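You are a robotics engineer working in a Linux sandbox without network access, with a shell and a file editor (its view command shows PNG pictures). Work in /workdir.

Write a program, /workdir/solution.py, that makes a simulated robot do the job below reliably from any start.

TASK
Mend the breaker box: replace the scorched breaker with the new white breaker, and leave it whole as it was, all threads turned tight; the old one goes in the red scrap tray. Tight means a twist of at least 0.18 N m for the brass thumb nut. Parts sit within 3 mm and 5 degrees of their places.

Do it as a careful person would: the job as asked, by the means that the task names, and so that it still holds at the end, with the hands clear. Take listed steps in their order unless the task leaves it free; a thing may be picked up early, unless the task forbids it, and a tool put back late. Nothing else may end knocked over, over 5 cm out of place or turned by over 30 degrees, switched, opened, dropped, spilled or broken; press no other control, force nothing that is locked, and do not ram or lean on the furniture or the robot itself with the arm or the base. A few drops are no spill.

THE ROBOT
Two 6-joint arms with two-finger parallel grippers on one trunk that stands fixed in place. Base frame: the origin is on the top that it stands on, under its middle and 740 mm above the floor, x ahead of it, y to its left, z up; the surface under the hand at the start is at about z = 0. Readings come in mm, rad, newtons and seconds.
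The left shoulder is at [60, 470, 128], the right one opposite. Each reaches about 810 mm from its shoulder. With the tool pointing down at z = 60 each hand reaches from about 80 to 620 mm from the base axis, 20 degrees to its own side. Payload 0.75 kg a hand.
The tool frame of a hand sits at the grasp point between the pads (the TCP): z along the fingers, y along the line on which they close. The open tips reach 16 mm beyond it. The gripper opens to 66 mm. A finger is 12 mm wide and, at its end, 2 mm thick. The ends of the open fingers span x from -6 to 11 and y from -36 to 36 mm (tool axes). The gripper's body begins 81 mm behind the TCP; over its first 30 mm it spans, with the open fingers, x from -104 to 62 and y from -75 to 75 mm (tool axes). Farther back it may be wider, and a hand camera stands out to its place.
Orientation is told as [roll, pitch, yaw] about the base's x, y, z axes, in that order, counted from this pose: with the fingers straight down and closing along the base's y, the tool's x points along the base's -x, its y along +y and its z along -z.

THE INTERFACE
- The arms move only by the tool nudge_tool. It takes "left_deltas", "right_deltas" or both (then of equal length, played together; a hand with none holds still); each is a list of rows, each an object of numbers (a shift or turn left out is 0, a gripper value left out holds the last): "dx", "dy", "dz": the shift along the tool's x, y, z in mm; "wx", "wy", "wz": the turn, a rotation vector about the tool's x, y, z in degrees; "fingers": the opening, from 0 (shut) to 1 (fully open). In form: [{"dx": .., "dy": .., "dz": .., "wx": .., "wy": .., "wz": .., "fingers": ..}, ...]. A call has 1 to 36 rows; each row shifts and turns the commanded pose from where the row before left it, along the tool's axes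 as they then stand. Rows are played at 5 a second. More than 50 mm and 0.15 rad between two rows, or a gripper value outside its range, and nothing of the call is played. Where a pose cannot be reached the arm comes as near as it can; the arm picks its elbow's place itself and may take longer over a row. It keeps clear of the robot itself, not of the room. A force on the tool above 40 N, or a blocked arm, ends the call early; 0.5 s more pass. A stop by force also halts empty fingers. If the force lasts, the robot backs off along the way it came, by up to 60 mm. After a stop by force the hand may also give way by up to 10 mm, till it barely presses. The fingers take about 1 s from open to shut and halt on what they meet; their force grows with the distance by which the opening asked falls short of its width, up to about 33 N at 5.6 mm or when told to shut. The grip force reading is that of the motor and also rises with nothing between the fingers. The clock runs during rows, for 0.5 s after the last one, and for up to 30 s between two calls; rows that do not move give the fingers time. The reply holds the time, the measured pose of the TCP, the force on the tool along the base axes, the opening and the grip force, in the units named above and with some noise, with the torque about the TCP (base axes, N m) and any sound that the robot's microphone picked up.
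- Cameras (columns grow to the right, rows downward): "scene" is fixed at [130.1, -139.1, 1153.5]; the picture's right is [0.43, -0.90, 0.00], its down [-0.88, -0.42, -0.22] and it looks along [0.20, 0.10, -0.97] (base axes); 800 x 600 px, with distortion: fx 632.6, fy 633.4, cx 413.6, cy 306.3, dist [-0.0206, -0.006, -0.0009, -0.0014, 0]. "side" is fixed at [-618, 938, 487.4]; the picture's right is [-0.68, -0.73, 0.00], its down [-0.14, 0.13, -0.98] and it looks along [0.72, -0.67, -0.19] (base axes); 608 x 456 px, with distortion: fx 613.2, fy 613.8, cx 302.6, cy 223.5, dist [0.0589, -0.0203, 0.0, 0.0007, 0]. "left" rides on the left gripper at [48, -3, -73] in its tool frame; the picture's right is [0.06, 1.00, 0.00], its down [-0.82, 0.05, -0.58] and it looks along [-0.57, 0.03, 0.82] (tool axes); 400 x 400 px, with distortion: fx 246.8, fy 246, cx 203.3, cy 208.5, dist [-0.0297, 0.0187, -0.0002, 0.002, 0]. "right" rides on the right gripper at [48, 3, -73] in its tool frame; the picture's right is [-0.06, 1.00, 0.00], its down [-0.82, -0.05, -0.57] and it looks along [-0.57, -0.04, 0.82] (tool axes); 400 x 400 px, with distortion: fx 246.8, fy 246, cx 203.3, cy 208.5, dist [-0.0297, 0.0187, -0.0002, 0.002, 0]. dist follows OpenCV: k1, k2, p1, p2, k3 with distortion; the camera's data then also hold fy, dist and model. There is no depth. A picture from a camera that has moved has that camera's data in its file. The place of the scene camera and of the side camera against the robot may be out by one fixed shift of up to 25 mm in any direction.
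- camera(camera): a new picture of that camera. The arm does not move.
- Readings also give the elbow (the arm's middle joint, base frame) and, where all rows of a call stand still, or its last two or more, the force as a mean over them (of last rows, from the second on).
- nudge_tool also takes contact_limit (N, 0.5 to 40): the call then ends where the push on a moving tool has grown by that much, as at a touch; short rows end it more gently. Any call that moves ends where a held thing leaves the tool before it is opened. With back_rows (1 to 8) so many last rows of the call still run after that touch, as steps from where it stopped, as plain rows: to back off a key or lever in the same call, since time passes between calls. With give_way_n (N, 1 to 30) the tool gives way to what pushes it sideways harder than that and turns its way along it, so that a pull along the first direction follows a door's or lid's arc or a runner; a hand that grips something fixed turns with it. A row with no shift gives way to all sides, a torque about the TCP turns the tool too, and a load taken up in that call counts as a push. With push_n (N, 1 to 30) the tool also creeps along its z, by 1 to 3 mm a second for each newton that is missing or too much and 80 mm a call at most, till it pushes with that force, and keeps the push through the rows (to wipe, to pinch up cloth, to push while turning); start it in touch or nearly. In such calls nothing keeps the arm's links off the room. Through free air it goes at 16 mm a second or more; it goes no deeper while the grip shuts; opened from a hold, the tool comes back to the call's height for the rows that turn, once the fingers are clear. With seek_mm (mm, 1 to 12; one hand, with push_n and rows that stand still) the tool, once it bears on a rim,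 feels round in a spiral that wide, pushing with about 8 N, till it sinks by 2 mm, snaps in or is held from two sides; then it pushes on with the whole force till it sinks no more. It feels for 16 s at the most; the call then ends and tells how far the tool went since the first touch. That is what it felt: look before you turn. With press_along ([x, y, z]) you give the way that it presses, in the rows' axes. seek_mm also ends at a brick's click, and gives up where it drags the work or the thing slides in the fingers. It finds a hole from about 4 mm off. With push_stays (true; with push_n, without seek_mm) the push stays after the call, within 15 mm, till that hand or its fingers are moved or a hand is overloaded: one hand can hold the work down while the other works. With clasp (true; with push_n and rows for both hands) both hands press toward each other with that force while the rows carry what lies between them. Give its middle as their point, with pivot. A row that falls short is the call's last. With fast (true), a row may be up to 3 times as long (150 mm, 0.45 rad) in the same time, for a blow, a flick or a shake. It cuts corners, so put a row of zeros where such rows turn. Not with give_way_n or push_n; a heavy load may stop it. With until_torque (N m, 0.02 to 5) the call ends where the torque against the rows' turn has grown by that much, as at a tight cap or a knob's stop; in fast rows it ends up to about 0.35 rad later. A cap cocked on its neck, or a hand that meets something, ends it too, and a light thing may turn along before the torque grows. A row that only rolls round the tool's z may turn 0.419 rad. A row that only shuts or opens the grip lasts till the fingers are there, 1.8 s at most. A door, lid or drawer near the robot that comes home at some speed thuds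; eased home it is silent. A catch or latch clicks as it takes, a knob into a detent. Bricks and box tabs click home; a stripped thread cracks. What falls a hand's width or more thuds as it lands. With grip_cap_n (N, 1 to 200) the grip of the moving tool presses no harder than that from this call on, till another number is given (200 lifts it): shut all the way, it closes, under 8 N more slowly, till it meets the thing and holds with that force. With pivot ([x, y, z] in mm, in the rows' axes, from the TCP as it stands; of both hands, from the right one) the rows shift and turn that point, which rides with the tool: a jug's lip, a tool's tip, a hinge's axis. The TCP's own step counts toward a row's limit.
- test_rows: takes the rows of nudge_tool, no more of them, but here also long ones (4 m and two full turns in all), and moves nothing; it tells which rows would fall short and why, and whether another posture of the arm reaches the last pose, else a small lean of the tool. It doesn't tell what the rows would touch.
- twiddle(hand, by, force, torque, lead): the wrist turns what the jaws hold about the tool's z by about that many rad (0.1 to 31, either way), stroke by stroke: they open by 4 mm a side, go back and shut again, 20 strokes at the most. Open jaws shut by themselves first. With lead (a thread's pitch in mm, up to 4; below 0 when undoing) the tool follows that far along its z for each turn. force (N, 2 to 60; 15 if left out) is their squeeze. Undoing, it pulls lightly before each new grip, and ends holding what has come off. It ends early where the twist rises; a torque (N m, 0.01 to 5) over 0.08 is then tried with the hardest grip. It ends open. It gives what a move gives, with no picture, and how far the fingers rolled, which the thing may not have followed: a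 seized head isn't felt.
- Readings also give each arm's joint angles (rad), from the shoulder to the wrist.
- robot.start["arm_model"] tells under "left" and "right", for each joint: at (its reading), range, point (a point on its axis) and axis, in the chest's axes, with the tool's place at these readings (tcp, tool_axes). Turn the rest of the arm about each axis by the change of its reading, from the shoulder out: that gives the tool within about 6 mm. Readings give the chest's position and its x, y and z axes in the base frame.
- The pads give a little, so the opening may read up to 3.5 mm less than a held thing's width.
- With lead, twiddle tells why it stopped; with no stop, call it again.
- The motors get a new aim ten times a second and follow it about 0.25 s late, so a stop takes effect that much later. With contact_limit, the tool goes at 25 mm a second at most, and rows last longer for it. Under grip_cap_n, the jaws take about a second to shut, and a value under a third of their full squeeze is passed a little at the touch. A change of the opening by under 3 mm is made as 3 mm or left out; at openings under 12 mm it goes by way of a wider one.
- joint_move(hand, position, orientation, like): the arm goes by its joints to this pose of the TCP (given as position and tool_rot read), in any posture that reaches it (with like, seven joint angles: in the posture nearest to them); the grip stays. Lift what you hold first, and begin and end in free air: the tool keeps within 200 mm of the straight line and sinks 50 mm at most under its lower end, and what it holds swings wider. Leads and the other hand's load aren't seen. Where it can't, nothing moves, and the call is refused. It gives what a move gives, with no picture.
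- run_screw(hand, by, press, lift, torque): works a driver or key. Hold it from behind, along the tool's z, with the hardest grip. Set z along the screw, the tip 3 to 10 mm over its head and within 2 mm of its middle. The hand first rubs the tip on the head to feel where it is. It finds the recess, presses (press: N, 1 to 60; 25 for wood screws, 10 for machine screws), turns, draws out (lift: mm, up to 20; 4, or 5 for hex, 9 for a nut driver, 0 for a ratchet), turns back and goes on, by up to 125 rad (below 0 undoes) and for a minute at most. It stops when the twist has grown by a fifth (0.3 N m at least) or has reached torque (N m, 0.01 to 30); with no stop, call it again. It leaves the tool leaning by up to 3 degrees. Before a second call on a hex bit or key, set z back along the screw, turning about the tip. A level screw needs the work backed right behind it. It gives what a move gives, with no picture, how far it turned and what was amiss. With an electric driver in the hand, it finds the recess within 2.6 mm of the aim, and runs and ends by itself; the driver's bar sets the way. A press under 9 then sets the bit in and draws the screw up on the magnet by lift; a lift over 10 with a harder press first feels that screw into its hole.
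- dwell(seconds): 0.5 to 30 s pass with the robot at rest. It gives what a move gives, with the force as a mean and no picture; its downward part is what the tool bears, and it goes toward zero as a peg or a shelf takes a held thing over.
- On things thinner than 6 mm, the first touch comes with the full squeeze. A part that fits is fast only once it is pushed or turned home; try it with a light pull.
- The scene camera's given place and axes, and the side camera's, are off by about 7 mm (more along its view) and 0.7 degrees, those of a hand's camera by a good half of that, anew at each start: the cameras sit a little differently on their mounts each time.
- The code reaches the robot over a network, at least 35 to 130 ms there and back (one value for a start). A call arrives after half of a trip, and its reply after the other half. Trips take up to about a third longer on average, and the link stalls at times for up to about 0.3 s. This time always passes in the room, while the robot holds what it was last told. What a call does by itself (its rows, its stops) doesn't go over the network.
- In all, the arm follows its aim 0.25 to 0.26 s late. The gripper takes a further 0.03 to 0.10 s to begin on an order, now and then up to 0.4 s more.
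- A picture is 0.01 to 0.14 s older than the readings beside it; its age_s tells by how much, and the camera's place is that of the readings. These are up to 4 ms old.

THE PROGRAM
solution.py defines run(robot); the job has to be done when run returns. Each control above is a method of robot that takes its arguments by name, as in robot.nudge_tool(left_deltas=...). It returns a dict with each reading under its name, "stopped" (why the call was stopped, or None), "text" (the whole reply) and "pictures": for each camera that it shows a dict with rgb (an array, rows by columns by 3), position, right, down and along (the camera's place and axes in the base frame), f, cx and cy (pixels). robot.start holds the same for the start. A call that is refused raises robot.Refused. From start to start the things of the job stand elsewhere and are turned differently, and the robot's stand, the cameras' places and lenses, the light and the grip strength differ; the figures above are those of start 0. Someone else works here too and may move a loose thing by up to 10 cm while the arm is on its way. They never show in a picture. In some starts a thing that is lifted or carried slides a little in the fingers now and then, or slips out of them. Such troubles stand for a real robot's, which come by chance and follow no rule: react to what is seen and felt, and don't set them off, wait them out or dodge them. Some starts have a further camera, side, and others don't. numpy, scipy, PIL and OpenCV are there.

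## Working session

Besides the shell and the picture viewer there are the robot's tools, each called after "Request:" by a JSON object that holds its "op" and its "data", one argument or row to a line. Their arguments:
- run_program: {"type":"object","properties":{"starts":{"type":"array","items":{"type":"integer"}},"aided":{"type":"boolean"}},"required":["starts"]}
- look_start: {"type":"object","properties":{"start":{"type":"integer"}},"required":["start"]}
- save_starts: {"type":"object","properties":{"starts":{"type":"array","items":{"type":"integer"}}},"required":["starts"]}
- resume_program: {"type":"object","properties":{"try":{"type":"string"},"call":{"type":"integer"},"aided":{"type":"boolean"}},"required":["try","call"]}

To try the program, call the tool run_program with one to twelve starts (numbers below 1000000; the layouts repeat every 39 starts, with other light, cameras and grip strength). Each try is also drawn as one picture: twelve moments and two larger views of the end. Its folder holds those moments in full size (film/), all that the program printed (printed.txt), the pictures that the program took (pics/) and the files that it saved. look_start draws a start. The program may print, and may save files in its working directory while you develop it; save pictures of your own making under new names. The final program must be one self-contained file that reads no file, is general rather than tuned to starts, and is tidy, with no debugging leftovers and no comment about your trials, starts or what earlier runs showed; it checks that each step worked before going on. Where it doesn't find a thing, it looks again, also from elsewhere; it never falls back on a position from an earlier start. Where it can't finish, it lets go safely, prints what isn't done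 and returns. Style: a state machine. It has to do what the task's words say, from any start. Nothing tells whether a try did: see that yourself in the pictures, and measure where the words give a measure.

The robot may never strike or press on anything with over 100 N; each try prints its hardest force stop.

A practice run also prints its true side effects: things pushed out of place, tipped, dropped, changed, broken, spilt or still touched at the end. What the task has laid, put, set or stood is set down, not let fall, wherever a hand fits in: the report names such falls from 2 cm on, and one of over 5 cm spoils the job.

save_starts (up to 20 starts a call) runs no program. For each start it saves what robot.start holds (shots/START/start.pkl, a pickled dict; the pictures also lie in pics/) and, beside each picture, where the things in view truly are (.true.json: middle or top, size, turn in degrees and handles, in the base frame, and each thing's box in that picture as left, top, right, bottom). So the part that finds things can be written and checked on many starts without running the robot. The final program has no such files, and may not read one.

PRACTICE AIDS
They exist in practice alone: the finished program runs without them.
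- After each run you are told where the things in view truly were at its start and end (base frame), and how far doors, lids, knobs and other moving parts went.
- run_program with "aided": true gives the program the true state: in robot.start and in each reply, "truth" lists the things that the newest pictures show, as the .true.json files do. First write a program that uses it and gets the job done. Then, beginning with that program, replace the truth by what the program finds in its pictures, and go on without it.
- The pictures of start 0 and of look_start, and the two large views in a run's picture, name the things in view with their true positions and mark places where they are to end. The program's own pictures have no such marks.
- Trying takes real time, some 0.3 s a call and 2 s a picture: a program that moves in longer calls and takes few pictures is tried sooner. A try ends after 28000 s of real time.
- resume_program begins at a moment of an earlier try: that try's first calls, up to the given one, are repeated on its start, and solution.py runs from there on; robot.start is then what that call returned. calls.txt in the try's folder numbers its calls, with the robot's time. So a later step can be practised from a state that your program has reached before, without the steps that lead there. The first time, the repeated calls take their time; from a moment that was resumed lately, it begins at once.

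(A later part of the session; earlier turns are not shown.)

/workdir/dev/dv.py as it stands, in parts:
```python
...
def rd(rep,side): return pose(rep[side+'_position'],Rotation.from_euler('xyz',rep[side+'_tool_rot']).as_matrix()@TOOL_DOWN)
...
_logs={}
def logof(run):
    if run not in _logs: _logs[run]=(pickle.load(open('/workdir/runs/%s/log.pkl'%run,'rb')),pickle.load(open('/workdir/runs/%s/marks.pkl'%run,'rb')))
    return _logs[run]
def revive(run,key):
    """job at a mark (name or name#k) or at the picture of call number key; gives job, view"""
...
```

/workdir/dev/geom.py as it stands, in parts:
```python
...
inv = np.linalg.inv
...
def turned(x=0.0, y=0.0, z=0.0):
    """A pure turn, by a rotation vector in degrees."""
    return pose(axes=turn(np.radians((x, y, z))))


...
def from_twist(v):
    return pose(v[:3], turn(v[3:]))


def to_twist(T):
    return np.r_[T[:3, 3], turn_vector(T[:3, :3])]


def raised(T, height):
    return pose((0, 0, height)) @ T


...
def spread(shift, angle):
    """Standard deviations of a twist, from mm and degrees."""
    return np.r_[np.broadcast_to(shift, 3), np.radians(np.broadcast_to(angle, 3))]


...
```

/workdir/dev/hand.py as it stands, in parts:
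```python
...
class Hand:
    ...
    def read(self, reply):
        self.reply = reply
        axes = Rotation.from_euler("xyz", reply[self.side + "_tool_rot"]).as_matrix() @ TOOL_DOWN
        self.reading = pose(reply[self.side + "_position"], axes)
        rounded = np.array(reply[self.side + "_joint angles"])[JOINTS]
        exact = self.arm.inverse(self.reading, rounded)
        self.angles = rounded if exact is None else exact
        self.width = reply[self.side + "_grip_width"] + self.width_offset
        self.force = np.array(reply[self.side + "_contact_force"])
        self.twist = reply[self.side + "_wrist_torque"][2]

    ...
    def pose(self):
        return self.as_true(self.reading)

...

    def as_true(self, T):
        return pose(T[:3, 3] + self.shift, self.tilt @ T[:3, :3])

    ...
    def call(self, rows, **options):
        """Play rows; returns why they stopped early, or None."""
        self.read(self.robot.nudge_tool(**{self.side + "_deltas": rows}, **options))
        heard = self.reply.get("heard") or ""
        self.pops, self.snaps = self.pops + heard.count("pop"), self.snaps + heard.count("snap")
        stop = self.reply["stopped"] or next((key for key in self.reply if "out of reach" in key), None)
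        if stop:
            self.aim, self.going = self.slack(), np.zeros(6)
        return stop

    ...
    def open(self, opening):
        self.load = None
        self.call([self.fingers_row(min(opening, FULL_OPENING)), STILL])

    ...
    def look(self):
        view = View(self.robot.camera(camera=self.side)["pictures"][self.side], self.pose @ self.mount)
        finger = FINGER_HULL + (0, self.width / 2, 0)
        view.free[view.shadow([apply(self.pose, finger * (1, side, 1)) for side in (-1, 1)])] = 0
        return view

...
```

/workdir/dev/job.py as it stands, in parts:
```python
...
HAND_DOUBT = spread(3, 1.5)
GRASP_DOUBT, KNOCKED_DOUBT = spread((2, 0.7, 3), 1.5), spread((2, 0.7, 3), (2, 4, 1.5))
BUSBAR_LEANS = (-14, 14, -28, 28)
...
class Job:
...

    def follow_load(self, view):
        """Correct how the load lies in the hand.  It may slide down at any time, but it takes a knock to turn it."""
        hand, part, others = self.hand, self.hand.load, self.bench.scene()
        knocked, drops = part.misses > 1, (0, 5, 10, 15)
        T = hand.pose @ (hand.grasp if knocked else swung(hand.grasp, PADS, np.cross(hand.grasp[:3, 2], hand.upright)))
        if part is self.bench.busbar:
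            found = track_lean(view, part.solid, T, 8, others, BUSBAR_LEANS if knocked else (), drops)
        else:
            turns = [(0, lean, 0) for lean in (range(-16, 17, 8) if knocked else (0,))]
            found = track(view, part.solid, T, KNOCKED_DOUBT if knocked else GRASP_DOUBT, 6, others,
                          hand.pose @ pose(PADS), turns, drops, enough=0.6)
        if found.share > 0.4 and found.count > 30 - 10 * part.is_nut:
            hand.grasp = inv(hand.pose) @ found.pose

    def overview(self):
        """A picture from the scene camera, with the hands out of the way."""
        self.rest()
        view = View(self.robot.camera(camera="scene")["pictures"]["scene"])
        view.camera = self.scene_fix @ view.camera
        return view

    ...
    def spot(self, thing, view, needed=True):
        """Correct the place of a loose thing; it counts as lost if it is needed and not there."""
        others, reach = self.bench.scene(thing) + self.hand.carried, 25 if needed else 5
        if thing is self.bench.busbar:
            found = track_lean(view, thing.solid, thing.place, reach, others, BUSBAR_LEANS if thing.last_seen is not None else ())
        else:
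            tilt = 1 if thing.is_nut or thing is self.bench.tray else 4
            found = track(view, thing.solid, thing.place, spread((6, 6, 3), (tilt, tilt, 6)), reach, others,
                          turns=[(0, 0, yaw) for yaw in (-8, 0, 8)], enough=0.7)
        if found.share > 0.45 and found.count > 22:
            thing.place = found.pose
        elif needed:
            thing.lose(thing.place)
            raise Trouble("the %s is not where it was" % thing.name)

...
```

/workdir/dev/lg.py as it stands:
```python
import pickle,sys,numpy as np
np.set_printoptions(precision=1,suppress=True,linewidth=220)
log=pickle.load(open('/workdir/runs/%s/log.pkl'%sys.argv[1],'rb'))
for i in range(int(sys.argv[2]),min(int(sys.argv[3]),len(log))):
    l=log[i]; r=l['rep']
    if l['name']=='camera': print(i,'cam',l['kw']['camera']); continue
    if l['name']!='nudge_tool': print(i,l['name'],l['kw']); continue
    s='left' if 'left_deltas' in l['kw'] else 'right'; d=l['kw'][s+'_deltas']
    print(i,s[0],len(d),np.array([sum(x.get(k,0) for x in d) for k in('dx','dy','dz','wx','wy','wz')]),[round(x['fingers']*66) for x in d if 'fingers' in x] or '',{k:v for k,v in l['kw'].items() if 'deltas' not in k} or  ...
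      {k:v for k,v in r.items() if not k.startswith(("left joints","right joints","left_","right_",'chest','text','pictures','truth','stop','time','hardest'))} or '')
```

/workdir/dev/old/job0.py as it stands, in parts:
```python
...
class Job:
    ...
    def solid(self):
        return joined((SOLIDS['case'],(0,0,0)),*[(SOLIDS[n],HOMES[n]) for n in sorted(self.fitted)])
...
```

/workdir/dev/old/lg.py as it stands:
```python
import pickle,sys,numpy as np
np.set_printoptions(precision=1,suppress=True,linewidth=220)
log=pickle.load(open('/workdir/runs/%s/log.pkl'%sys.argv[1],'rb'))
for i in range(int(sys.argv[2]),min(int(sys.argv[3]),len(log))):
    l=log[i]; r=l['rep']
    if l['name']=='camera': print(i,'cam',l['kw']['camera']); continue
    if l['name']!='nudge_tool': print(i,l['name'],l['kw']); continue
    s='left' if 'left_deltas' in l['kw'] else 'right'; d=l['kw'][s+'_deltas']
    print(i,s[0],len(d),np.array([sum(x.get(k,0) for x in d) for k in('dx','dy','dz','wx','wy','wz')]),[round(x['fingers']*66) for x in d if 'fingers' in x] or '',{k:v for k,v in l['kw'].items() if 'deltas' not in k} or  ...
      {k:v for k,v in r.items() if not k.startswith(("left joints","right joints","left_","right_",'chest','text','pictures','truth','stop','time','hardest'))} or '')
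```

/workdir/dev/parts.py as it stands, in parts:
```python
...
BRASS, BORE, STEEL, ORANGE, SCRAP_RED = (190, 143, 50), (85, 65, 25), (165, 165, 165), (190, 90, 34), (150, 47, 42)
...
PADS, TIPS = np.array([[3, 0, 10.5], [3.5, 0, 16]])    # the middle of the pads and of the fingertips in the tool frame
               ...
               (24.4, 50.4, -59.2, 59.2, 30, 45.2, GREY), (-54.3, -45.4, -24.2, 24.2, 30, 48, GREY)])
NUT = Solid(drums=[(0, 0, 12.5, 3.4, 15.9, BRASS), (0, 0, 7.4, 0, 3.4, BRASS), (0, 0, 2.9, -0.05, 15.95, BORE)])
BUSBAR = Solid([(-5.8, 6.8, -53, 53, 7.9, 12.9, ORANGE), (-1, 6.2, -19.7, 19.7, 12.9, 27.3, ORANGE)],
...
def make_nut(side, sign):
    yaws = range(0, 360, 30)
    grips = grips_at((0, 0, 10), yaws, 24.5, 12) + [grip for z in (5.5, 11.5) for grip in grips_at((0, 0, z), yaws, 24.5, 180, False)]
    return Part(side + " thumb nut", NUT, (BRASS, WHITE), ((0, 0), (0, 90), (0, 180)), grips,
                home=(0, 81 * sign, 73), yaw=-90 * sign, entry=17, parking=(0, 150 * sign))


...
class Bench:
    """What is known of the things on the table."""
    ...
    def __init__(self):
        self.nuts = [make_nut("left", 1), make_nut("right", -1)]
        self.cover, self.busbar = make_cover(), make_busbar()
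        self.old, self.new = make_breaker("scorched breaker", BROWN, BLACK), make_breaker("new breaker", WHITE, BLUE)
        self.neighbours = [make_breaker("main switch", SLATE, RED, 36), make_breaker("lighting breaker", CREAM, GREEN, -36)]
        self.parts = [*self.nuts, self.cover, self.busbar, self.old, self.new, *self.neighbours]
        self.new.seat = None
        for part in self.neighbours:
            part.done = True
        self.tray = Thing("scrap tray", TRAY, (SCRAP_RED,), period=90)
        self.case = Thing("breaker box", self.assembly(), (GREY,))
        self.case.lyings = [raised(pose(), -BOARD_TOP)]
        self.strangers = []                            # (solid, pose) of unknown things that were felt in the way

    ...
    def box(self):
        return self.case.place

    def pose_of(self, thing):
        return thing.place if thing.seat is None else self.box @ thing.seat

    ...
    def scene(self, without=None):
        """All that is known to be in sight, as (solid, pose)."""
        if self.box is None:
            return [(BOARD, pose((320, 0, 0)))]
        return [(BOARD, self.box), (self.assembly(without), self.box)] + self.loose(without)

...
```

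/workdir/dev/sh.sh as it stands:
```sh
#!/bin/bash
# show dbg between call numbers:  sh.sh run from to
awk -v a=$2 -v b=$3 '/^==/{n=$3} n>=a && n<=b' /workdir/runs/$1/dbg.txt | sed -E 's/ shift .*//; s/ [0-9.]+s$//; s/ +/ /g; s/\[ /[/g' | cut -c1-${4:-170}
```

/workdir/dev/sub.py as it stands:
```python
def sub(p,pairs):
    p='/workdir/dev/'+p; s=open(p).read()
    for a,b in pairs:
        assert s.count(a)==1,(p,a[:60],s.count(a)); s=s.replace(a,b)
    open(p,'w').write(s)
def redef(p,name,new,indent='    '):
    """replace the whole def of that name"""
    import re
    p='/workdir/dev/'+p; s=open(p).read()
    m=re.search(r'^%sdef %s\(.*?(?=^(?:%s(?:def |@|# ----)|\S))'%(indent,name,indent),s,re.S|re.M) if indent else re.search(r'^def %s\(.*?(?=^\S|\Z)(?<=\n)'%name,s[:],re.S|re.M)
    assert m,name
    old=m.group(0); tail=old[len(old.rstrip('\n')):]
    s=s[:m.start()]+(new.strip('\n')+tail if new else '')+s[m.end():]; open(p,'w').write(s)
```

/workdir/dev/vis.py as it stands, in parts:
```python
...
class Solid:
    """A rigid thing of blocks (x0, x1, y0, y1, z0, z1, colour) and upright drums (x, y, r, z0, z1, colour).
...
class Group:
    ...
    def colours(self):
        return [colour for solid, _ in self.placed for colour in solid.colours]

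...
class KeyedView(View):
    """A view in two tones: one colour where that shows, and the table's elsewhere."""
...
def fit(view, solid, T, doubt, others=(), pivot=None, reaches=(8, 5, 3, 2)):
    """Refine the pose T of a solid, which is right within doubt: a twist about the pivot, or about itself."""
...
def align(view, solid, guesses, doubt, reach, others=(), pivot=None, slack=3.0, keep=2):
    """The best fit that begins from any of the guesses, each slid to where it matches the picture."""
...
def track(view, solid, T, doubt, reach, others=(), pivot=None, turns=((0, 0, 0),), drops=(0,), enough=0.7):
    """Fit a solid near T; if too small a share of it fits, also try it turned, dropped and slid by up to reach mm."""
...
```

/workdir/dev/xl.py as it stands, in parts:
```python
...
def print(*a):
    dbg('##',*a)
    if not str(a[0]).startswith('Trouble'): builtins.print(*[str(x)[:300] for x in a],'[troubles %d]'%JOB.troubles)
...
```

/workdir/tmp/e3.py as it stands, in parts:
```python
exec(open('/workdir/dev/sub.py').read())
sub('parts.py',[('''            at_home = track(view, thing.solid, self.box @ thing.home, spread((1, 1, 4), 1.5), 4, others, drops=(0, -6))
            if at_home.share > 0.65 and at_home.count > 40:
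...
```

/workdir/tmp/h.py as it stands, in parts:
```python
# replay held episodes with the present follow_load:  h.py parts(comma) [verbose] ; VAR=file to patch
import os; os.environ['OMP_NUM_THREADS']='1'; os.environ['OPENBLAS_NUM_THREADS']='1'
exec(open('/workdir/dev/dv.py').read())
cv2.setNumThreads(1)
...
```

```bash
cd /workdir; python3 - <<'E'
exec(open('dev/sub.py').read())
sub('parts.py',[("NUT = Solid(drums=[(0, 0, 12.5, 3.4, 15.9, BRASS), (0, 0, 7.4, 0, 3.4, BRASS), (0, 0, 2.9, -0.05, 15.95, BORE)])",
"NUT = Solid(drums=[(0, 0, 12.3, 6, 16, BRASS), (0, 0, 6, 0, 6, BRASS), (0, 0, 2.6, -0.05, 16.05, BORE)])"),
("((0, 0), (0, 90), (0, 180)), grips,","((0, 0), (0, 44), (0, 90), (0, 180)), grips,")])
redef('vis.py','track_lean','''
def track_lean(view, solid, T, doubt, reach, others, pivot, leans=(), drops=(0,)):
    """Fit a slim thing of one colour; its edges look much alike at other leans about the pivot's y, so these must fit far better."""
    keyed, fits = KeyedView(view, solid.colours[0]), []
    for lean in (0, *leans):
        guesses = [raised(pivot @ turned(y=lean) @ inv(pivot) @ T, -drop) for drop in drops]
        rough = align(keyed, solid, guesses, doubt, reach, others, pivot).pose
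        fits.append(fit(view, solid, rough, doubt, others, rough @ inv(T) @ pivot, (3, 2)))
    best = max(fits, key=lambda found: found.share * (found.count > 30))
    return best if best.share > fits[0].share + 0.14 else fits[0]
''','')
redef('job.py','follow_load','''
    def follow_load(self, view):
        """Correct how the load lies in the hand.  It may slide down at any time, but it takes a jolt to turn it."""
        hand, part, others = self.hand, self.hand.load, self.bench.scene()
        pads, drops, least = hand.pose @ pose(PADS), (0, 5, 10, 15), 30 - 10 * part.is_nut
        found = track(view, part.solid, hand.pose @ hand.grasp, SLIDE_DOUBT, 2, others, pads, drops=drops, enough=0.9 * hand.share)
        self.note='%.2f/%d'%found[1:]
        if hand.jolted or found.share < 0.9 * hand.share:
            knocked, T = hand.jolted and part.misses > 1, hand.pose @ hand.squared_grasp()
            if part is self.bench.busbar:
                free = track_lean(view, part.solid, T, LEANING_DOUBT, 6, others, pads, BUSBAR_LEANS if hand.jolted else (), drops)
            else:
                turns = [(0, lean, 0) for lean in (range(-16, 17, 8) if knocked else (0,))]
                free = track(view, part.solid, T, KNOCKED_DOUBT if knocked else GRASP_DOUBT, 4, others, pads, turns, drops, 0.6)
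            self.note+=' %.2f/%d'%free[1:]
            if free.count > least and free.share > found.share + (0 if hand.jolted else 0.15):
                found = free
        if found.share > 0.45 and found.count > least:
            hand.grasp, hand.share, hand.jolted = inv(hand.pose) @ found.pose, max(found.share, hand.share), False
''')
sub('job.py',[("GRASP_DOUBT, KNOCKED_DOUBT = spread((2, 0.7, 3), 1.5), spread((2, 0.7, 3), (2, 4, 1.5))",
"""SLIDE_DOUBT = spread((0.05, 0.05, 3), 0.05)             # of a load, about the pads
GRASP_DOUBT = spread((0.5, 0.3, 3), (1, 0.7, 0.5))
KNOCKED_DOUBT = spread((0.5, 0.3, 3), (1, 4, 0.5))
LEANING_DOUBT = spread((1, 0.3, 3), (0.5, 8, 0.5))"""),
("""            found = track_lean(view, thing.solid, thing.place, reach, others, BUSBAR_LEANS if thing.last_seen is not None else ())
""","""            found = track_lean(view, thing.solid, thing.place, spread(3, (2, 8, 3)), reach, others,
                               thing.place @ pose(thing.middle), BUSBAR_LEANS if thing.last_seen is not None else ())
""")])
sub('hand.py',[("    def as_true(self, T):",'''    def squared_grasp(self):
        """The grasp as the pads force it to be: its slide along them and its turn about their axis are all that is kept."""
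        slip = to_twist(pose(-PADS) @ self.grasp @ self.grip.pose @ pose(PADS)) * (1, 0, 1, 0, 1, 0)
        return pose(PADS) @ from_twist(slip) @ pose(-PADS) @ inv(self.grip.pose)

    def as_true(self, T):''')])
E
time python3 tmp/h.py cover,busbar,nut,new v
```

```text
breaker 162 mean [-0.4  0.   0.3  0. ] sd [0.6 0.4 0.4 0.5] >2: [1 0 0] >3.5: [0 0 0 0] cpu/look 0.54
busbar 205 mean [-0.1 -0.1  0.5  0.4] sd [0.6 0.8 0.9 1.8] >2: [ 1  5 10] >3.5: [0 0 3 9] cpu/look 1.30
cover 145 mean [ 0.1  0.1 -0.4 -0.1] sd [1.  0.5 0.8 1. ] >2: [7 0 5] >3.5: [1 0 1 2] cpu/look 1.07
nut 154 mean [ 0.1 -0.1  0.2 -0.6] sd [0.9 0.7 1.1 1.4] >2: [ 9  0 15] >3.5: [0 0 0 5] cpu/look 0.88
021 11 busbar 660*(-1 2 3|6) 671*(-2 3 3|4) 675*(-1 2 4|4)
021 11 cover 727(2 1 2|-6) 797*(1 0 -0|-6)
021 12 busbar 366*(-1 -3 2|-0)
021 12 busbar 606*(-1 -1 3|-10) 614*(-2 -2 3|-7) 616*(-3 -2 8|-11)
021 33 left 801(1 1 -1|11)
021 35 left 688(-3 0 2|-1) 689(-3 0 2|-1) 702(-3 1 2|-1) 709(-3 0 2|1)
021 8 busbar 354(1 -1 2|4)
021 9 busbar 361(-2 0 4|3)
022 12 cover 467(5 -0 3|0)
022 19 new 295(3 0 -1|0)
022 20 busbar 442*(0 -0 -0|4)
022 20 cover 736*(1 1 -4|-0)
022 22 cover 565(-3 1 -1|0) 593*(-3 1 -1|0) 595*(-3 1 -1|1) 598*(-3 0 -1|1)
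022 22 right 674(3 -0 -2|-1)
022 23 left 673(-0 -1 3|-0)
022 38 left 681(-1 -0 3|-1)
real	6m44.831s
user	12m57.513s
sys	0m1.101s
```

```bash
cd /workdir; cat > tmp/hv.py <<'E'
import pickle,sys,numpy as np
np.set_printoptions(precision=1,suppress=True,linewidth=200)
res=pickle.load(open('/workdir/tmp/res.pkl','rb'))
for a in sys.argv[1:]:
    run,n=a.split(':')
    for r,part,out,_ in res:
        if r==run and any(o[0]==int(n) for o in out):
            print(r,part)
            for o in out: print('  ',o[0],o[1][:6],o[2],'dev',o[4],o[5],'err',o[3])
E
python3 tmp/hv.py 022_start22:565 021_start35:688 022_start22:674 021_start33:801 021_start11:727 021_start9:361
```

```text
022_start22 cover
   543 lift 0 dev [-1.1  0.1 -0.2  0.9 -0.1 -0.2] 0.59/77 0.65/77 err None
   546 insert 1 dev [-1.1  0.1 -0.3  0.9 -0.1 -0.2] 0.47/56 0.52/67 err [-1.1  0.4 -0.4 -1.4]
   548 insert 1 dev [-1.1  0.1 -0.1  0.9 -0.1 -0.2] 0.50/61 0.56/79 err [-1.5  0.7 -0.8 -1.5]
   552 insert 1 dev [-1.1  0.2 -0.1  0.9 -0.1 -0.2] 0.51/61 0.53/65 err [-1.7  0.3 -1.3 -0.1]
   556 insert 1 dev [-1.1  0.2 -0.   0.9 -0.1 -0.2] 0.49/59 0.60/73 err [-1.5  0.6 -1.   0. ]
   565 insert 1 dev [-2.4  0.3  0.2  0.9  0.2 -0.2] 0.50/59 0.65/75 err [-3.1  0.7 -1.3  0. ]
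   591 insert 2 dev [-2.8  0.1 -0.7  1.1  5.6 -0.7] 0.22/25 0.48/61 err [-2.4  0.7 -0.8 -0.3]
   593 insert 2 dev [-2.8  0.1 -0.5  1.1  5.6 -0.7] 0.52/65 0.56/80 err [-2.7  0.7 -1.   0.2]
   595 insert 2 dev [-2.8  0.1 -0.6  1.1  5.6 -0.7] 0.48/61 0.54/77 err [-2.8  0.8 -0.7  1.3]
   598 insert 2 dev [-2.8  0.1 -0.5  1.1  5.6 -0.7] 0.50/63 0.64/94 err [-3.4  0.3 -0.5  0.9]
   605 insert 2 dev [-2.7 -0.3 -0.7 -0.2  5.5 -0.1] 0.50/62 0.66/95 err [-2.2  0.5  0.1  0.6]
   628 press_ 2 dev [-2.7 -0.4  0.6 -0.2  5.5 -0.1] 0.46/55 0.56/63 err None
021_start35 left thumb nut
   684 lift 0 dev [ 0.6 -0.5 -0.7 -0.   0.7  0.1] 0.32/18 0.38/22 err None
   686 insert 1 dev [ 0.6 -0.5 -0.7 -0.   0.7  0.1] 0.28/16 0.34/20 err [-2.4  0.6  1.9 -1.4]
   688 insert 1 dev [ 0.6 -0.5 -0.7 -0.   0.7  0.1] 0.37/21 0.35/21 err [-2.6  0.2  1.7 -1.3]
   689 insert 1 dev [ 0.6 -0.5 -0.7 -0.   0.7  0.1] 0.35/20 0.41/24 err [-2.8  0.3  2.3 -1.3]
   693 insert 1 dev [ 0.6 -0.5 -0.7 -0.   0.7  0.1] 0.40/23 0.39/23 err [-2.2  0.5  2.  -1.2]
   702 insert 1 dev [ 0.6 -0.5 -0.7 -0.   0.7  0.1] 0.44/25 0.39/23 err [-3.1  0.7  2.1 -1.1]
   709 press_ 1 dev [ 0.6 -0.5 -0.7 -0.   0.7  0.1] 0.35/20 0.42/25 err [-2.8  0.5  1.8  0.5]
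022_start22 right thumb nut
   652 lift 0 dev [ 1.1  0.1 -2.3 -0.1 -0.2  0. ] 0.75/41 0.79/44 err None
   655 insert 1 dev [ 1.1  0.1 -2.1 -0.1 -0.2  0. ] 0.66/37 0.68/38 err [-1.  -0.4 -1.7  1. ]
   657 insert 1 dev [ 1.1  0.1 -2.1 -0.1 -0.2  0. ] 0.66/37 0.66/37 err [ 2.5 -0.3 -1.4 -0.2]
   664 insert 1 dev [ 1.1  0.1 -2.1 -0.1 -0.2  0. ] 0.66/37 0.70/39 err [ 2.  -0.1 -1.8  0.6]
   674 insert 1 dev [ 1.1  0.1 -2.1 -0.1 -0.2  0. ] 0.64/36 0.64/36 err [ 2.6 -0.4 -1.7 -0.5]
   684 insert 1 dev [ 1.1  0.1 -2.1 -0.1 -0.2  0. ] 0.71/40 err [ 2.  -0.7 -0.9  0.8]
021_start33 left thumb nut
   774 lift 0 dev [ 1.2 -0.   0.6 -0.   0.3 -0. ] 0.32/19 0.67/40 err None
   776 insert 1 dev [ 1.2 -0.   0.6 -0.   0.3 -0. ] 0.55/33 0.57/34 err [ 1.4 -0.1 -0.5 -0.4]
   778 insert 1 dev [ 1.2 -0.   0.8 -0.   0.3 -0. ] 0.47/28 0.47/28 err [ 0.9  0.3 -0.9 -0.3]
   781 insert 1 dev [ 1.2 -0.   0.7 -0.   0.3 -0. ] 0.52/31 0.50/30 err [ 0.6  0.3 -0.5  0.4]
   786 insert 1 dev [ 1.2 -0.   0.7 -0.   0.3 -0. ] 0.53/32 0.53/32 err [ 0.9  0.4 -1.4 -0.1]
   791 insert 1 dev [ 1.2 -0.   0.7 -0.   0.3 -0. ] 0.53/32 0.55/33 err [ 1.2 -0.  -0.9  0.3]
   801 press_ 1 dev [ 1.2 -0.  -0.  -0.   0.3 -0. ] 0.58/34 0.62/37 err [ 1.2  0.8 -1.3 10.7]
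021_start11 cover
   707 lift 0 dev [ 2.2 -0.1  2.   0.3  0.1 -0.1] 0.26/34 0.71/96 err None
   709 insert 1 dev [ 2.2 -0.1  1.9  0.3  0.1 -0.1] 0.68/92 err [-0.4 -0.3  0.1  0.5]
   711 insert 1 dev [ 2.2 -0.1  2.   0.3  0.1 -0.1] 0.51/69 0.57/77 err [ 0.5 -0.3 -0.   0.1]
   714 insert 1 dev [ 2.2 -0.   1.9  0.3  0.1 -0.1] 0.53/71 0.58/80 err [ 0.3  0.3 -0.1  0.7]
   717 insert 1 dev [ 2.1 -0.   1.9  0.3  0.1 -0.1] 0.53/71 0.65/100 err [ 0.2 -0.1  0.2  0.5]
   727 insert 1 dev [ 2.1 -0.   1.9  0.3  0.1 -0.1] 0.22/29 0.44/59 err [ 1.6  0.9  2.  -5.6]
   741 insert 2 dev [  1.7  -0.4   1.2   0.7 -15.5  -0.5] 0.19/26 0.69/101 err [ 0.2  0.2 -0.5 -0.1]
   743 insert 2 dev [  1.7  -0.3   1.3   0.7 -15.5  -0.5] 0.84/123 err [-0.2 -0.5 -0.1  0.3]
   749 insert 2 dev [  1.7  -0.3   1.3   0.6 -15.5  -0.5] 0.77/113 err [ 0.6  0.  -1.1 -0.4]
   757 insert 2 dev [  1.6  -0.2   0.9   1.  -16.6  -0. ] 0.56/82 0.86/127 err [0.3 0.3 0.  0.3]
   777 insert 3 dev [  1.7  -0.3   1.2   0.5 -23.6   0.3] 0.34/52 0.82/129 err [-0.2  0.3 -0.8  0.3]
   779 insert 3 dev [  1.7  -0.3   1.2   0.5 -23.6   0.3] 0.80/127 err None
   785 insert 3 dev [  1.7  -0.3   1.2   0.5 -23.6   0.3] 0.85/135 err [-1.  -0.4 -1.2  0.1]
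   787 insert 3 dev [  1.7  -0.3   1.2   0.5 -23.6   0.3] 0.73/116 0.79/125 err [-0.3 -0.1 -1.3  0.4]
   797 insert 3 dev [  1.7  -0.3   1.2   0.5 -23.6   0.3] 0.43/69 0.49/79 err [ 1.   0.2 -0.1 -5.8]
   817 insert 4 dev [  1.1  -0.1  -1.   -0.2 -38.    0.8] 0.28/44 0.65/107 err [-1.6  0.4 -2.7  0.7]
   820 park 4 dev [  2.9   0.    1.    0.5 -36.8   0.7] 0.39/63 0.82/133 err None
021_start9 busbar
   328 lift 0 dev [ 0.3 -0.1 -0.6  0.3  0.  -0.3] 0.79/52 0.98/65 err None
   330 insert 1 dev [ 0.8 -0.2  1.2  0.3 -2.9  0.1] 0.50/35 0.71/48 err [-0.4 -0.   0.7 -0.4]
   332 insert 1 dev [ 0.8 -0.2  1.1  0.3 -2.9  0.1] 0.79/54 0.82/56 err [-1.2  0.5 -0.  -0.2]
   335 insert 1 dev [ 1.2 -0.   3.4  0.1 -6.1  0.1] 0.46/32 0.74/51 err [-0.3  0.4  0.4  0.4]
   339 insert 1 dev [ 1.2 -0.   3.3  0.1 -6.1  0.1] 0.61/42 0.64/44 err [-0.5  0.  -0.3 -0.3]
   349 insert 1 dev [ 1.2 -0.   3.3  0.1 -6.1  0.1] 0.54/20 0.62/25 err [-0.9  0.8 -1.6  0.3]
   359 press_ 1 dev [ 1.2 -0.   3.3  0.1 -6.1  0.1] 0.62/13 0.60/24 err [-0.9  0.4 -0.7  2.9]
   361 press_ 1 dev [ 1.2 -0.   3.3  0.1 -6.1  0.1] 0.50/9 0.16/4 err [-1.9  0.3  4.2  3.3]
```

```bash
cd /workdir; cat > tmp/k1.py <<'E'
exec(open('/workdir/dev/dv.py').read())
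import re
for run in sys.argv[2:]:
    log,marks=logof(run)
    for a,b in zip(marks,marks[1:]):
        if not a[0].startswith('insert') or not any(a[0].endswith(x) for x in sys.argv[1].split(',')): continue
        th,hs,d,side,part=pickle.loads(b[2]); h=hs[side]
        if h['load'] is None: continue
        cams=[i for i in range(a[1],b[1]) if 'snap' in log[i]]
        if len(cams)<5: continue
        home={p.name:p.home for p in Bench().parts}[part]; out=[]
        for i in range(cams[4]-1,b[1]+1):
            l=log[i]
            if l['name']!='nudge_tool': out.append('|'); continue
            R=rd(l['rep'],side); T=pose(R[:3,3]+h['shift'],h['tilt']@R[:3,:3]); o=(inv(th['breaker box']['place']@home)@T@h['grasp'])[:3,3]
            out.append(('S' if 'seek_mm' in l['kw'] else '')+'%.1f,%.1f@%.0f'%tuple(o)+('!' if l['rep'][side+'_contact_force'][2]>8 else ''))
        print(run[9:],part[:5],' '.join(out[:15]).replace('0.','.'))
    _logs.clear()
E
python3 tmp/k1.py cover $(cd runs; ls -d 022*)
```

```text
11 cover -.8,-.2@33 | .8,.6@30 .7,.3@30 -.5,.2@30 -.4,.8@30 .1,.5@30 | .4,-.1@30 .1,-.2@27 .4,.7@26 .9,.8@25 1.0,.9@24 .6,.9@23 .5,.9@21
12 cover -.7,-.3@31 | -.2,1.4@31 .3,-1.1@28 | .8,-.6@28 .7,-.6@28 -.8,-.5@28 .6,-1.0@29 -1.0,.3@28 -1.0,-.0@29 -1.0,-.1@29 -.3,-1.7@29 .9,.4@30 .8,.7@27
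17 cover .6,.3@32 | -.2,-.6@30 .9,.9@30 1.6,1.4@29 1.7,.5@25 .8,-.8@26 .3,-1.7@29 .9,.6@29 | -1.3,.1@27 -.2,-.7@27 .9,-1.6@27 -.7,.1@27 .4,-.4@27
18 cover 1.8,-.6@36 | .3,.5@29 1.6,-.8@29 .8,-.2@28 | -1.7,-2.1@27 .1,-.6@28 .3,.7@28 .2,.6@28 .0,-.3@28 .0,-.4@28 -.5,-1.4@28 -.1,-.0@28 .8,1.4@29
19 cover .1,.3@30 | .2,-.2@30 .3,-.2@30 .4,-.2@30 .2,-.9@30 2.2,1.1@28 .8,.8@27 .7,1.0@27 1.7,-.4@26 1.6,-.7@25 .2,.1@24 | -.4,-1.2@23 -.6,-1.4@28
2 cover -.9,.2@31 | .6,-.9@31 .6,-.2@29 .6,-.1@29 .3,-.0@29 | -1.1,.7@25 .6,1.9@21 1.0,2.4@20 1.0,2.4@19! S.2,.6@3
2 cover -.4,-.5@30 | .3,-.3@30 -.8,.3@29 .1,.7@30 .7,-.6@29 .2,-1.0@28 -.2,-.2@28 .2,1.5@26 .1,.3@23 .2,-.1@20 -.1,-.6@16 -.0,.3@13 -.0,.3@13 .4,.5@9
2 cover .3,-.5@29 | .8,-.6@28 -1.1,.7@28 1.3,-.3@28 -.4,.3@28 1.2,-.5@28 -.3,.2@28 -.4,.0@20 .6,.3@16 .2,.2@16 .4,.4@11 .1,-.2@2
20 cover .6,-.4@35 | 2.6,3.4@33 2.2,3.6@30 .8,.3@26 .0,-.5@28 | -2.1,.0@27 -1.1,1.5@27 -.7,1.1@27 .8,-.1@28 .4,.2@28 -.1,.4@24 .8,1.9@24 1.2,2.3@23
20 cover -.2,-.1@29 | 1.5,1.4@29 .4,2.9@26 1.0,2.0@25 1.0,2.0@25 .8,1.3@24 1.5,2.3@23 1.4,1.9@22 2.0,2.0@22 1.7,1.6@22 2.3,2.9@21! 2.3,3.0@21 2.2,2.9@21 1.8,2.7@20
20 cover .5,.0@28 | -.5,.0@29 .5,2.1@28 1.1,1.0@28 .4,2.9@27 1.5,1.4@26 1.3,1.8@25 1.6,.9@24 .2,1.1@24 .6,2.2@24 1.2,2.7@22 -.7,-1.5@22 1.4,.4@22 1.1,.6@22
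20 cover .2,.0@28 | .1,-1.9@19 -.0,-1.9@17 -.6,-1.5@16! S-.9,-1.5@9 -.8,-1.3@4
21 cover .6,-1.5@35 | .3,-2.0@25 .0,-2.0@25 -1.7,.5@28 1.9,.2@29 1.3,-.2@29 -.0,.2@28 | -.6,.5@28 .2,-.1@28 .2,-.2@28 .2,-.2@28 .2,-.3@28 .6,-.2@29
22 cover .6,.5@32 | 1.4,1.1@31 .9,.4@29 .9,.3@29 .9,.3@29 .9,.2@29 | -1.0,1.1@28 -1.2,1.1@28 -.6,.6@27 -.6,.6@27 .1,.2@27 -.8,.1@22 -.1,.9@21
22 cover 1.0,-.5@36 | .1,.3@32 1.0,-.1@26 .3,-2.4@27 .9,-1.1@30 .5,.7@30 .5,-2.2@30 .6,-.1@32 .6,.2@29 | 3.4,2.4@36 .3,.3@30 .3,.4@30 -.8,1.8@28
22 cover .4,-.6@29 | -.5,-.3@28 -.6,-.3@28 -.8,-.3@28 .4,-1.2@28 -.6,1.4@28 .6,.7@28 .8,.3@28 .4,.2@28 .8,1.6@27 .4,1.0@26 .3,.2@24 .1,.7@22 .1,.8@22
23 cover .4,-.5@32 | -.4,1.6@29 -.2,1.4@29 -.3,1.3@29 1.9,-.4@29 .6,-.9@29 -.0,-.2@29 -.1,-.6@28 | -1.0,-.0@26 -.6,-.6@27 -.5,-.6@27 .2,.7@27 -.8,-2.1@28
38 cover -1.4,.6@34 | .3,-.0@27 -.5,.4@29 -1.4,-.1@29 .8,.5@29 1.8,-1.2@29 -.3,-.8@29 -.3,-.6@29 | .5,1.9@29 -1.0,-1.1@29 1.0,.4@29 1.0,.5@29 -.7,.6@27
9 cover 1.0,2.6@31 | .0,1.1@29 1.0,.8@29 -.2,-2.4@29 .6,-1.0@29 | .7,.6@28 -.1,-1.7@28 .3,.6@28 .2,.5@28 .1,.5@25 .7,.5@24 .0,.5@20 .5,.6@19
9 cover 1.7,-1.3@27 | 1.0,.5@26 -.5,-1.1@26 -1.2,-2.3@27 -1.7,-1.0@28 -.2,1.0@28 1.1,.7@29 -.2,-1.3@29 -.6,-1.2@29 -.3,-.1@29 .1,.6@30 .2,.7@27 -.1,-1.1@24 .1,.1@21
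9 cover 1.9,1.0@26 | 2.3,-1.3@25 -.3,.2@25 -.8,-.3@27 -.5,-.0@28 -1.2,.7@22 .2,-.1@21 .6,.6@21 .5,.8@20! S-.9,6.0@14! -2.4,2.2@11! -2.5,2.1@11! 8.4,-7.1@34
9 cover -1.1,.6@29 | -.5,.4@29 .4,-.2@30 .5,-.2@30 -1.0,.5@30 -.1,-.1@31 .7,.0@31 .5,.6@31 -2.1,-1.5@22 -.5,-1.0@18 -.2,-.8@15 -.3,-1.2@6 -.2,-1.5@3!
```

```bash
cd /workdir; dev/sh.sh 022_start22 960 1010 170 | grep -v '^ [0-9]* \(box\)' | head -24; n=$(awk '/^==/{c=$3} /come off/{getline; getline; print $3; exit}' runs/022_start22/dbg.txt); python3 dev/lg.py 022_start22 $((n-12)) $((n+1)) | cut -c1-200;  dev/sh.sh 022_start21 666 680 170 | head -12
```

```text
== press_home:left 965 t 1368.2
 push 2 {'rows': 12} d [0. 0. 0.] F [2.8 -5.3 8.9] at [-0.4 -2.5 4.3 -0.4 0.1 1.1]
 true [([318.0, 36.0, 87.0], -5.0, 0), ([317.0, -126.0, 81.0], 26.0, 0)]
== screw_down:left 969 t 1375.5
 974 left thumb nut 0.61 49 [-0.1 -0.4 1.1 0. 0. 0. ]
 stroke (324.0, 22) wrist 162 h 6.0 tq 0.05 w 23.8
 985 left thumb nut 0.52 42 [-0.2 -0.2 0.5 -0. -0. 0. ]
 stroke (324.0, 22) wrist 161 h 5.6 tq 0.02 w 23.8
 996 left thumb nut 0.54 43 [-0.2 -0.1 0.1 -0. -0. 0. ]
 stroke (324.0, 22) wrist 162 h 4.7 tq 0.05 w 23.8
 1005 left thumb nut 0.53 42 [-0.3 -0.2 0.1 0. -0. 0. ]
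 stroke (324.0, 22) wrist 161 h 3.9 tq 0.03 w 23.8
 1013 left thumb nut 0.50 40 [-0.1 0. 0.1 -0. 0. 0. ]
 stroke (324.0, 22) wrist 161 h 3.1 tq 0.02 w 23.8
 1020 left thumb nut 0.49 39 [-0. -0.1 -0. -0. 0. 0. ]
 stroke (324.0, 22) wrist 161 h 2.2 tq -0.05 w 23.8
 1030 left thumb nut 0.48 38 [-0.2 0. 0.1 -0. -0. 0. ]
 ! 1038 {'stopped': 'stopped in row 14 (left hand): the held thing left the tool; the commanded pose is now the measured one', 'stopped in row 14 (left hand)': 'the held 
 stroke (324.0, 22) wrist 160 h 1.4 tq 0.05 w 14.5
 1041 left thumb nut 0.67 37 [-0.2 -0.1 -0. 0.1 -0. 0. ]
## Trouble: the hand has come off the left thumb nut.
 true [([317.0, 39.0, 81.0], -4.0, 0), ([316.0, -123.0, 81.0], 26.0, 0)]
1029 l 6 [   0.     0.     0.     0.     0.  -128.5]   -> [321.9, 38.2, 95.2] [  1.5   3.  -93.8] F [4.0, -6.9, 2.7] tz 0.0 w 34.1 1468.3  
1030 cam left
1031 l 10 [   0.     0.     0.     0.     0.  -195.5] [34]  -> [321.0, 38.4, 93.6] [ -2.   -2.5 101.6] F [4.4, -6.1, 1.5] tz 0.03 w 34.1 1471.8  
1032 l 1 [-1.5 -0.8 -0.   0.2 -0.4  0. ]   -> [321.4, 39.8, 92.4] [ -2.2  -2.9 101.7] F [-0.9, 0.7, -3.2] tz 0.01 w 34.1 1472.6  
1033 l 1 [ 1.2 -0.6 -3.3  0.1  0.3 -0. ]   -> [321.5, 39.8, 96.3] [ -2.2  -3.1 101.7] F [-4.2, 6.5, -2.8] tz 0.01 w 34.1 1473.5  
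1034 l 1 [-2.2  1.1  6.  -0.2 -0.5  0.1]   -> [321.5, 40.4, 92.5] [ -2.2  -3.  101.6] F [2.4, -4.7, 0.9] tz 0.02 w 34.1 1474.3  
1035 l 1 [-0.  -0.4 -7.   0.7  2.2  0. ]   -> [321.4, 41.7, 91.6] [ -2.7  -1.9 101.6] F [8.8, -13.2, 0.8] tz 0.02 w 34.1 1475.2  
1036 l 1 [ 1.2  0.7 -2.6 -0.2  0.6 -0.1]   -> [321.2, 40.9, 93.2] [ -2.6  -1.6 101.6] F [6.5, -12.2, -1.6] tz 0.02 w 34.1 1476.2  
1037 l 3 [-0.1 -0.5  6.4 -0.1 -0.9  0.2] [0] {'grip_cap_n': 22} -> [320.9, 40.4, 93.7] [ -2.5  -1.4 101.6] F [3.6, -7.4, 1.3] tz 0.06 w 24.2 1477.8  
1038 l 14 [  0.   0.   0.   0.   0. 324.]   -> [328.9, 35.6, 95.4] [ -2.3   2.5 139.6] F [1.0, -0.8, 1.2] tz 0.05 w 14.6 1481.9 stopped in row 14 (left hand): the held thing left the tool; the command
1039 l 2 [0. 0. 0. 0. 0. 0.] [34]  -> [330.1, 37.7, 95.5] [ -2.5   2.2 139.7] F [-2.5, 5.8, 0.0] tz -0.04 w 33.2 1483.2  
1040 l 6 [   0.     0.     0.     0.     0.  -126.4]   -> [336.6, 55.7, 95.5] [  2.    3.8 -97.3] F [-8.0, 21.8, 13.4] tz -0.75 w 36.0 1485.5  
1041 cam left
== take:left 666 t 910.2
 grip left lean 0 True open 38.5 tilt 1 yaw -91
 672 box 0.75 277 [-0.4 0.3 -0.6 -0.3 -0.1 0.6]
 672 left thumb nut 0.80 64 [0.3 1. -0.2 -0.4 -0.1 0. ]
 674 box 0.57 69 [0. -0.6 -0.4 -0.2 0.3 -0.2]
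 674 left thumb nut 0.01 1 [0.3 0.3 -0. -0. 0. 0. ]
## Trouble: the left thumb nut is not where it was.
== recover:left 674 t 927.6
 true [([405.0, 119.0, 20.0], -27.0, 0), ([318.0, -126.0, 81.0], -17.0, 0)]
== search:left 677 t 933.2
 681 box 0.85 341 [0.8 -0.6 -0.8 -0.5 0.2 -0.6]
 681 left thumb nut 0.02 2 [-0. -0.1 1. 0.1 -0. -0. ]
```

```bash
cd /workdir; cat > tmp/n1.py <<'E'
import os; os.environ['OMP_NUM_THREADS']='1'; os.environ['OPENBLAS_NUM_THREADS']='1'
exec(open('/workdir/dev/dv.py').read())
import multiprocessing as mp,re
def one(run):
    log,marks=logof(run); out=[]
    for a,b in zip(marks,marks[1:]):
        if not a[0].startswith(('unscrew','screw_down','tighten')): continue
        o=[]
        for i in [i for i in range(a[1],b[1]+1) if 'snap' in log[i]][(0 if a[0][0]=='t' else 1):]:
            j,v=revive(run,i); nut=j.part
            if nut.seat is None: continue
            t=[x for x in log[i]['rep']['truth'] if 'nut' in x['name']]; t=min(t,key=lambda x:np.linalg.norm(x['centre']-j.bench.pose_of(nut)[:3,3]))
            try:
                v=j.look(needed=True); f=track(v,NUT,j.bench.box@nut.seat,spread((0.5,0.5,3),0.3),5,j.bench.scene(nut),enough=0.6)
                o.append('%.1f/%d(%d)'%((inv(j.bench.box@nut.home)@f.pose)[2,3],t['centre'][2]-81,f.share*10))
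            except Trouble: o.append('T')
        out.append(a[0][0]+a[0].split(':')[1][0]+' '+' '.join(o))
    _logs.clear(); return run[9:]+'  '+' | '.join(out)
print('\n'.join(mp.Pool(2).map(one,sys.argv[1:],1)))
E
time python3 tmp/n1.py 022_start{2,11,18,20,22,38}
```

```text
2  ul 1.5/0(7) 1.0/0(6) 7.3/6(6) | ur 0.3/0(5) 0.9/0(6) 7.1/6(5) | sr 7.3/6(5) 6.4/5(6) 5.5/4(5) 4.7/3(5) 3.6/2(5) 2.7/2(5) 1.9/1(4) | tr 1.0/0(6) 1.4/0(6) | sl 7.0/6(6) 5.9/5(6) 4.9/4(5) 3.9/3(5) 2.9/2(5) 2.0/2(5) 1.5/1(5) | tl 0.6/0(6) 0.9/0(6)
11  ul 1.6/0(7) 0.9/0(7) 7.0/6(7) | ur 0.7/0(6) 0.8/0(6) 7.2/6(6) | sr 6.9/6(6) 5.8/5(5) 5.1/4(6) 4.1/3(5) 3.1/2(5) 2.1/2(5) 1.3/1(4) | tr 0.5/0(5) 0.8/0(7) | sl 6.9/6(7) 5.5/5(6) 4.7/4(6) 3.8/3(6) 3.3/2(6) 2.4/2(5) 1.6/1(5) | tl 1.0/0(6) 0.6/0(7)
18  ul 1.2/0(7) 1.0/0(6) 7.1/6(6) | ur -0.2/0(4) 1.3/0(6) 7.4/6(6) | sr 5.5/6(3) 6.3/5(6) 5.2/4(6) 4.4/3(5) 3.5/2(4) 2.7/2(6) 1.4/1(5) | tr 0.4/0(5) 0.4/0(5) | sl 6.1/6(6) 5.7/5(5) 4.8/4(5) 3.8/3(5) 3.2/2(5) 2.2/2(5) 1.5/1(5) | tl 0.8/0(5) 0.6/0(7)
20  ul 1.7/0(6) 1.2/0(5) 7.4/6(6) | ur 0.8/0(6) 1.2/0(6) 6.7/6(6) | sr 7.4/6(3) | sr 7.7/6(5) 7.4/6(7) 6.7/5(6) 5.7/4(6) 5.0/3(5) 4.0/2(5) 3.0/2(5) 1.9/1(5) | tr 1.3/0(4) 1.6/0(6) | sl 6.6/6(5) 5.9/5(5) 5.0/4(5) 4.1/3(5) 3.3/2(5) 2.3/2(5) 1.6/1(5) | tl 0.7/0(5) 0.7/0(6)
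22  ul 1.7/0(7) 1.1/0(7) 7.0/6(7) | ur 1.5/0(6) 1.2/0(5) 7.5/6(5) | sr 5.0/6(4) 3.4/6(3) 2.2/5(4) 2.1/4(3) 2.3/3(3) 0.8/3(4) 0.1/2(4) 0.1/1(3) | tr -1.0/0(3) -1.0/0(3) | sl 7.7/6(6) 6.6/5(7) 5.5/4(6) 4.7/3(6) 3.7/2(6) 2.8/1(6) 2.0/1(6) 1.5/0(6) | sl 1.5/0(7) | tl 1.3/0(7) 1.6/0(7)
38  ul 1.3/0(6) 1.1/0(6) 7.6/6(7) | ur 0.7/0(5) 1.2/0(5) 7.3/6(5) | sr 7.2/6(5) 6.2/5(5) 5.5/4(5) 4.6/3(5) 3.6/2(5) 2.6/2(5) 2.0/1(5) | tr 1.3/0(5) 1.2/0(6) | sl 6.9/6(7) 5.5/5(5) 4.9/4(5) 4.0/3(6) 3.1/2(6) 2.1/2(6) 1.2/1(6) | tl 0.5/0(7) 0.6/0(6)
real	0m59.472s
user	1m50.834s
sys	0m0.902s
```

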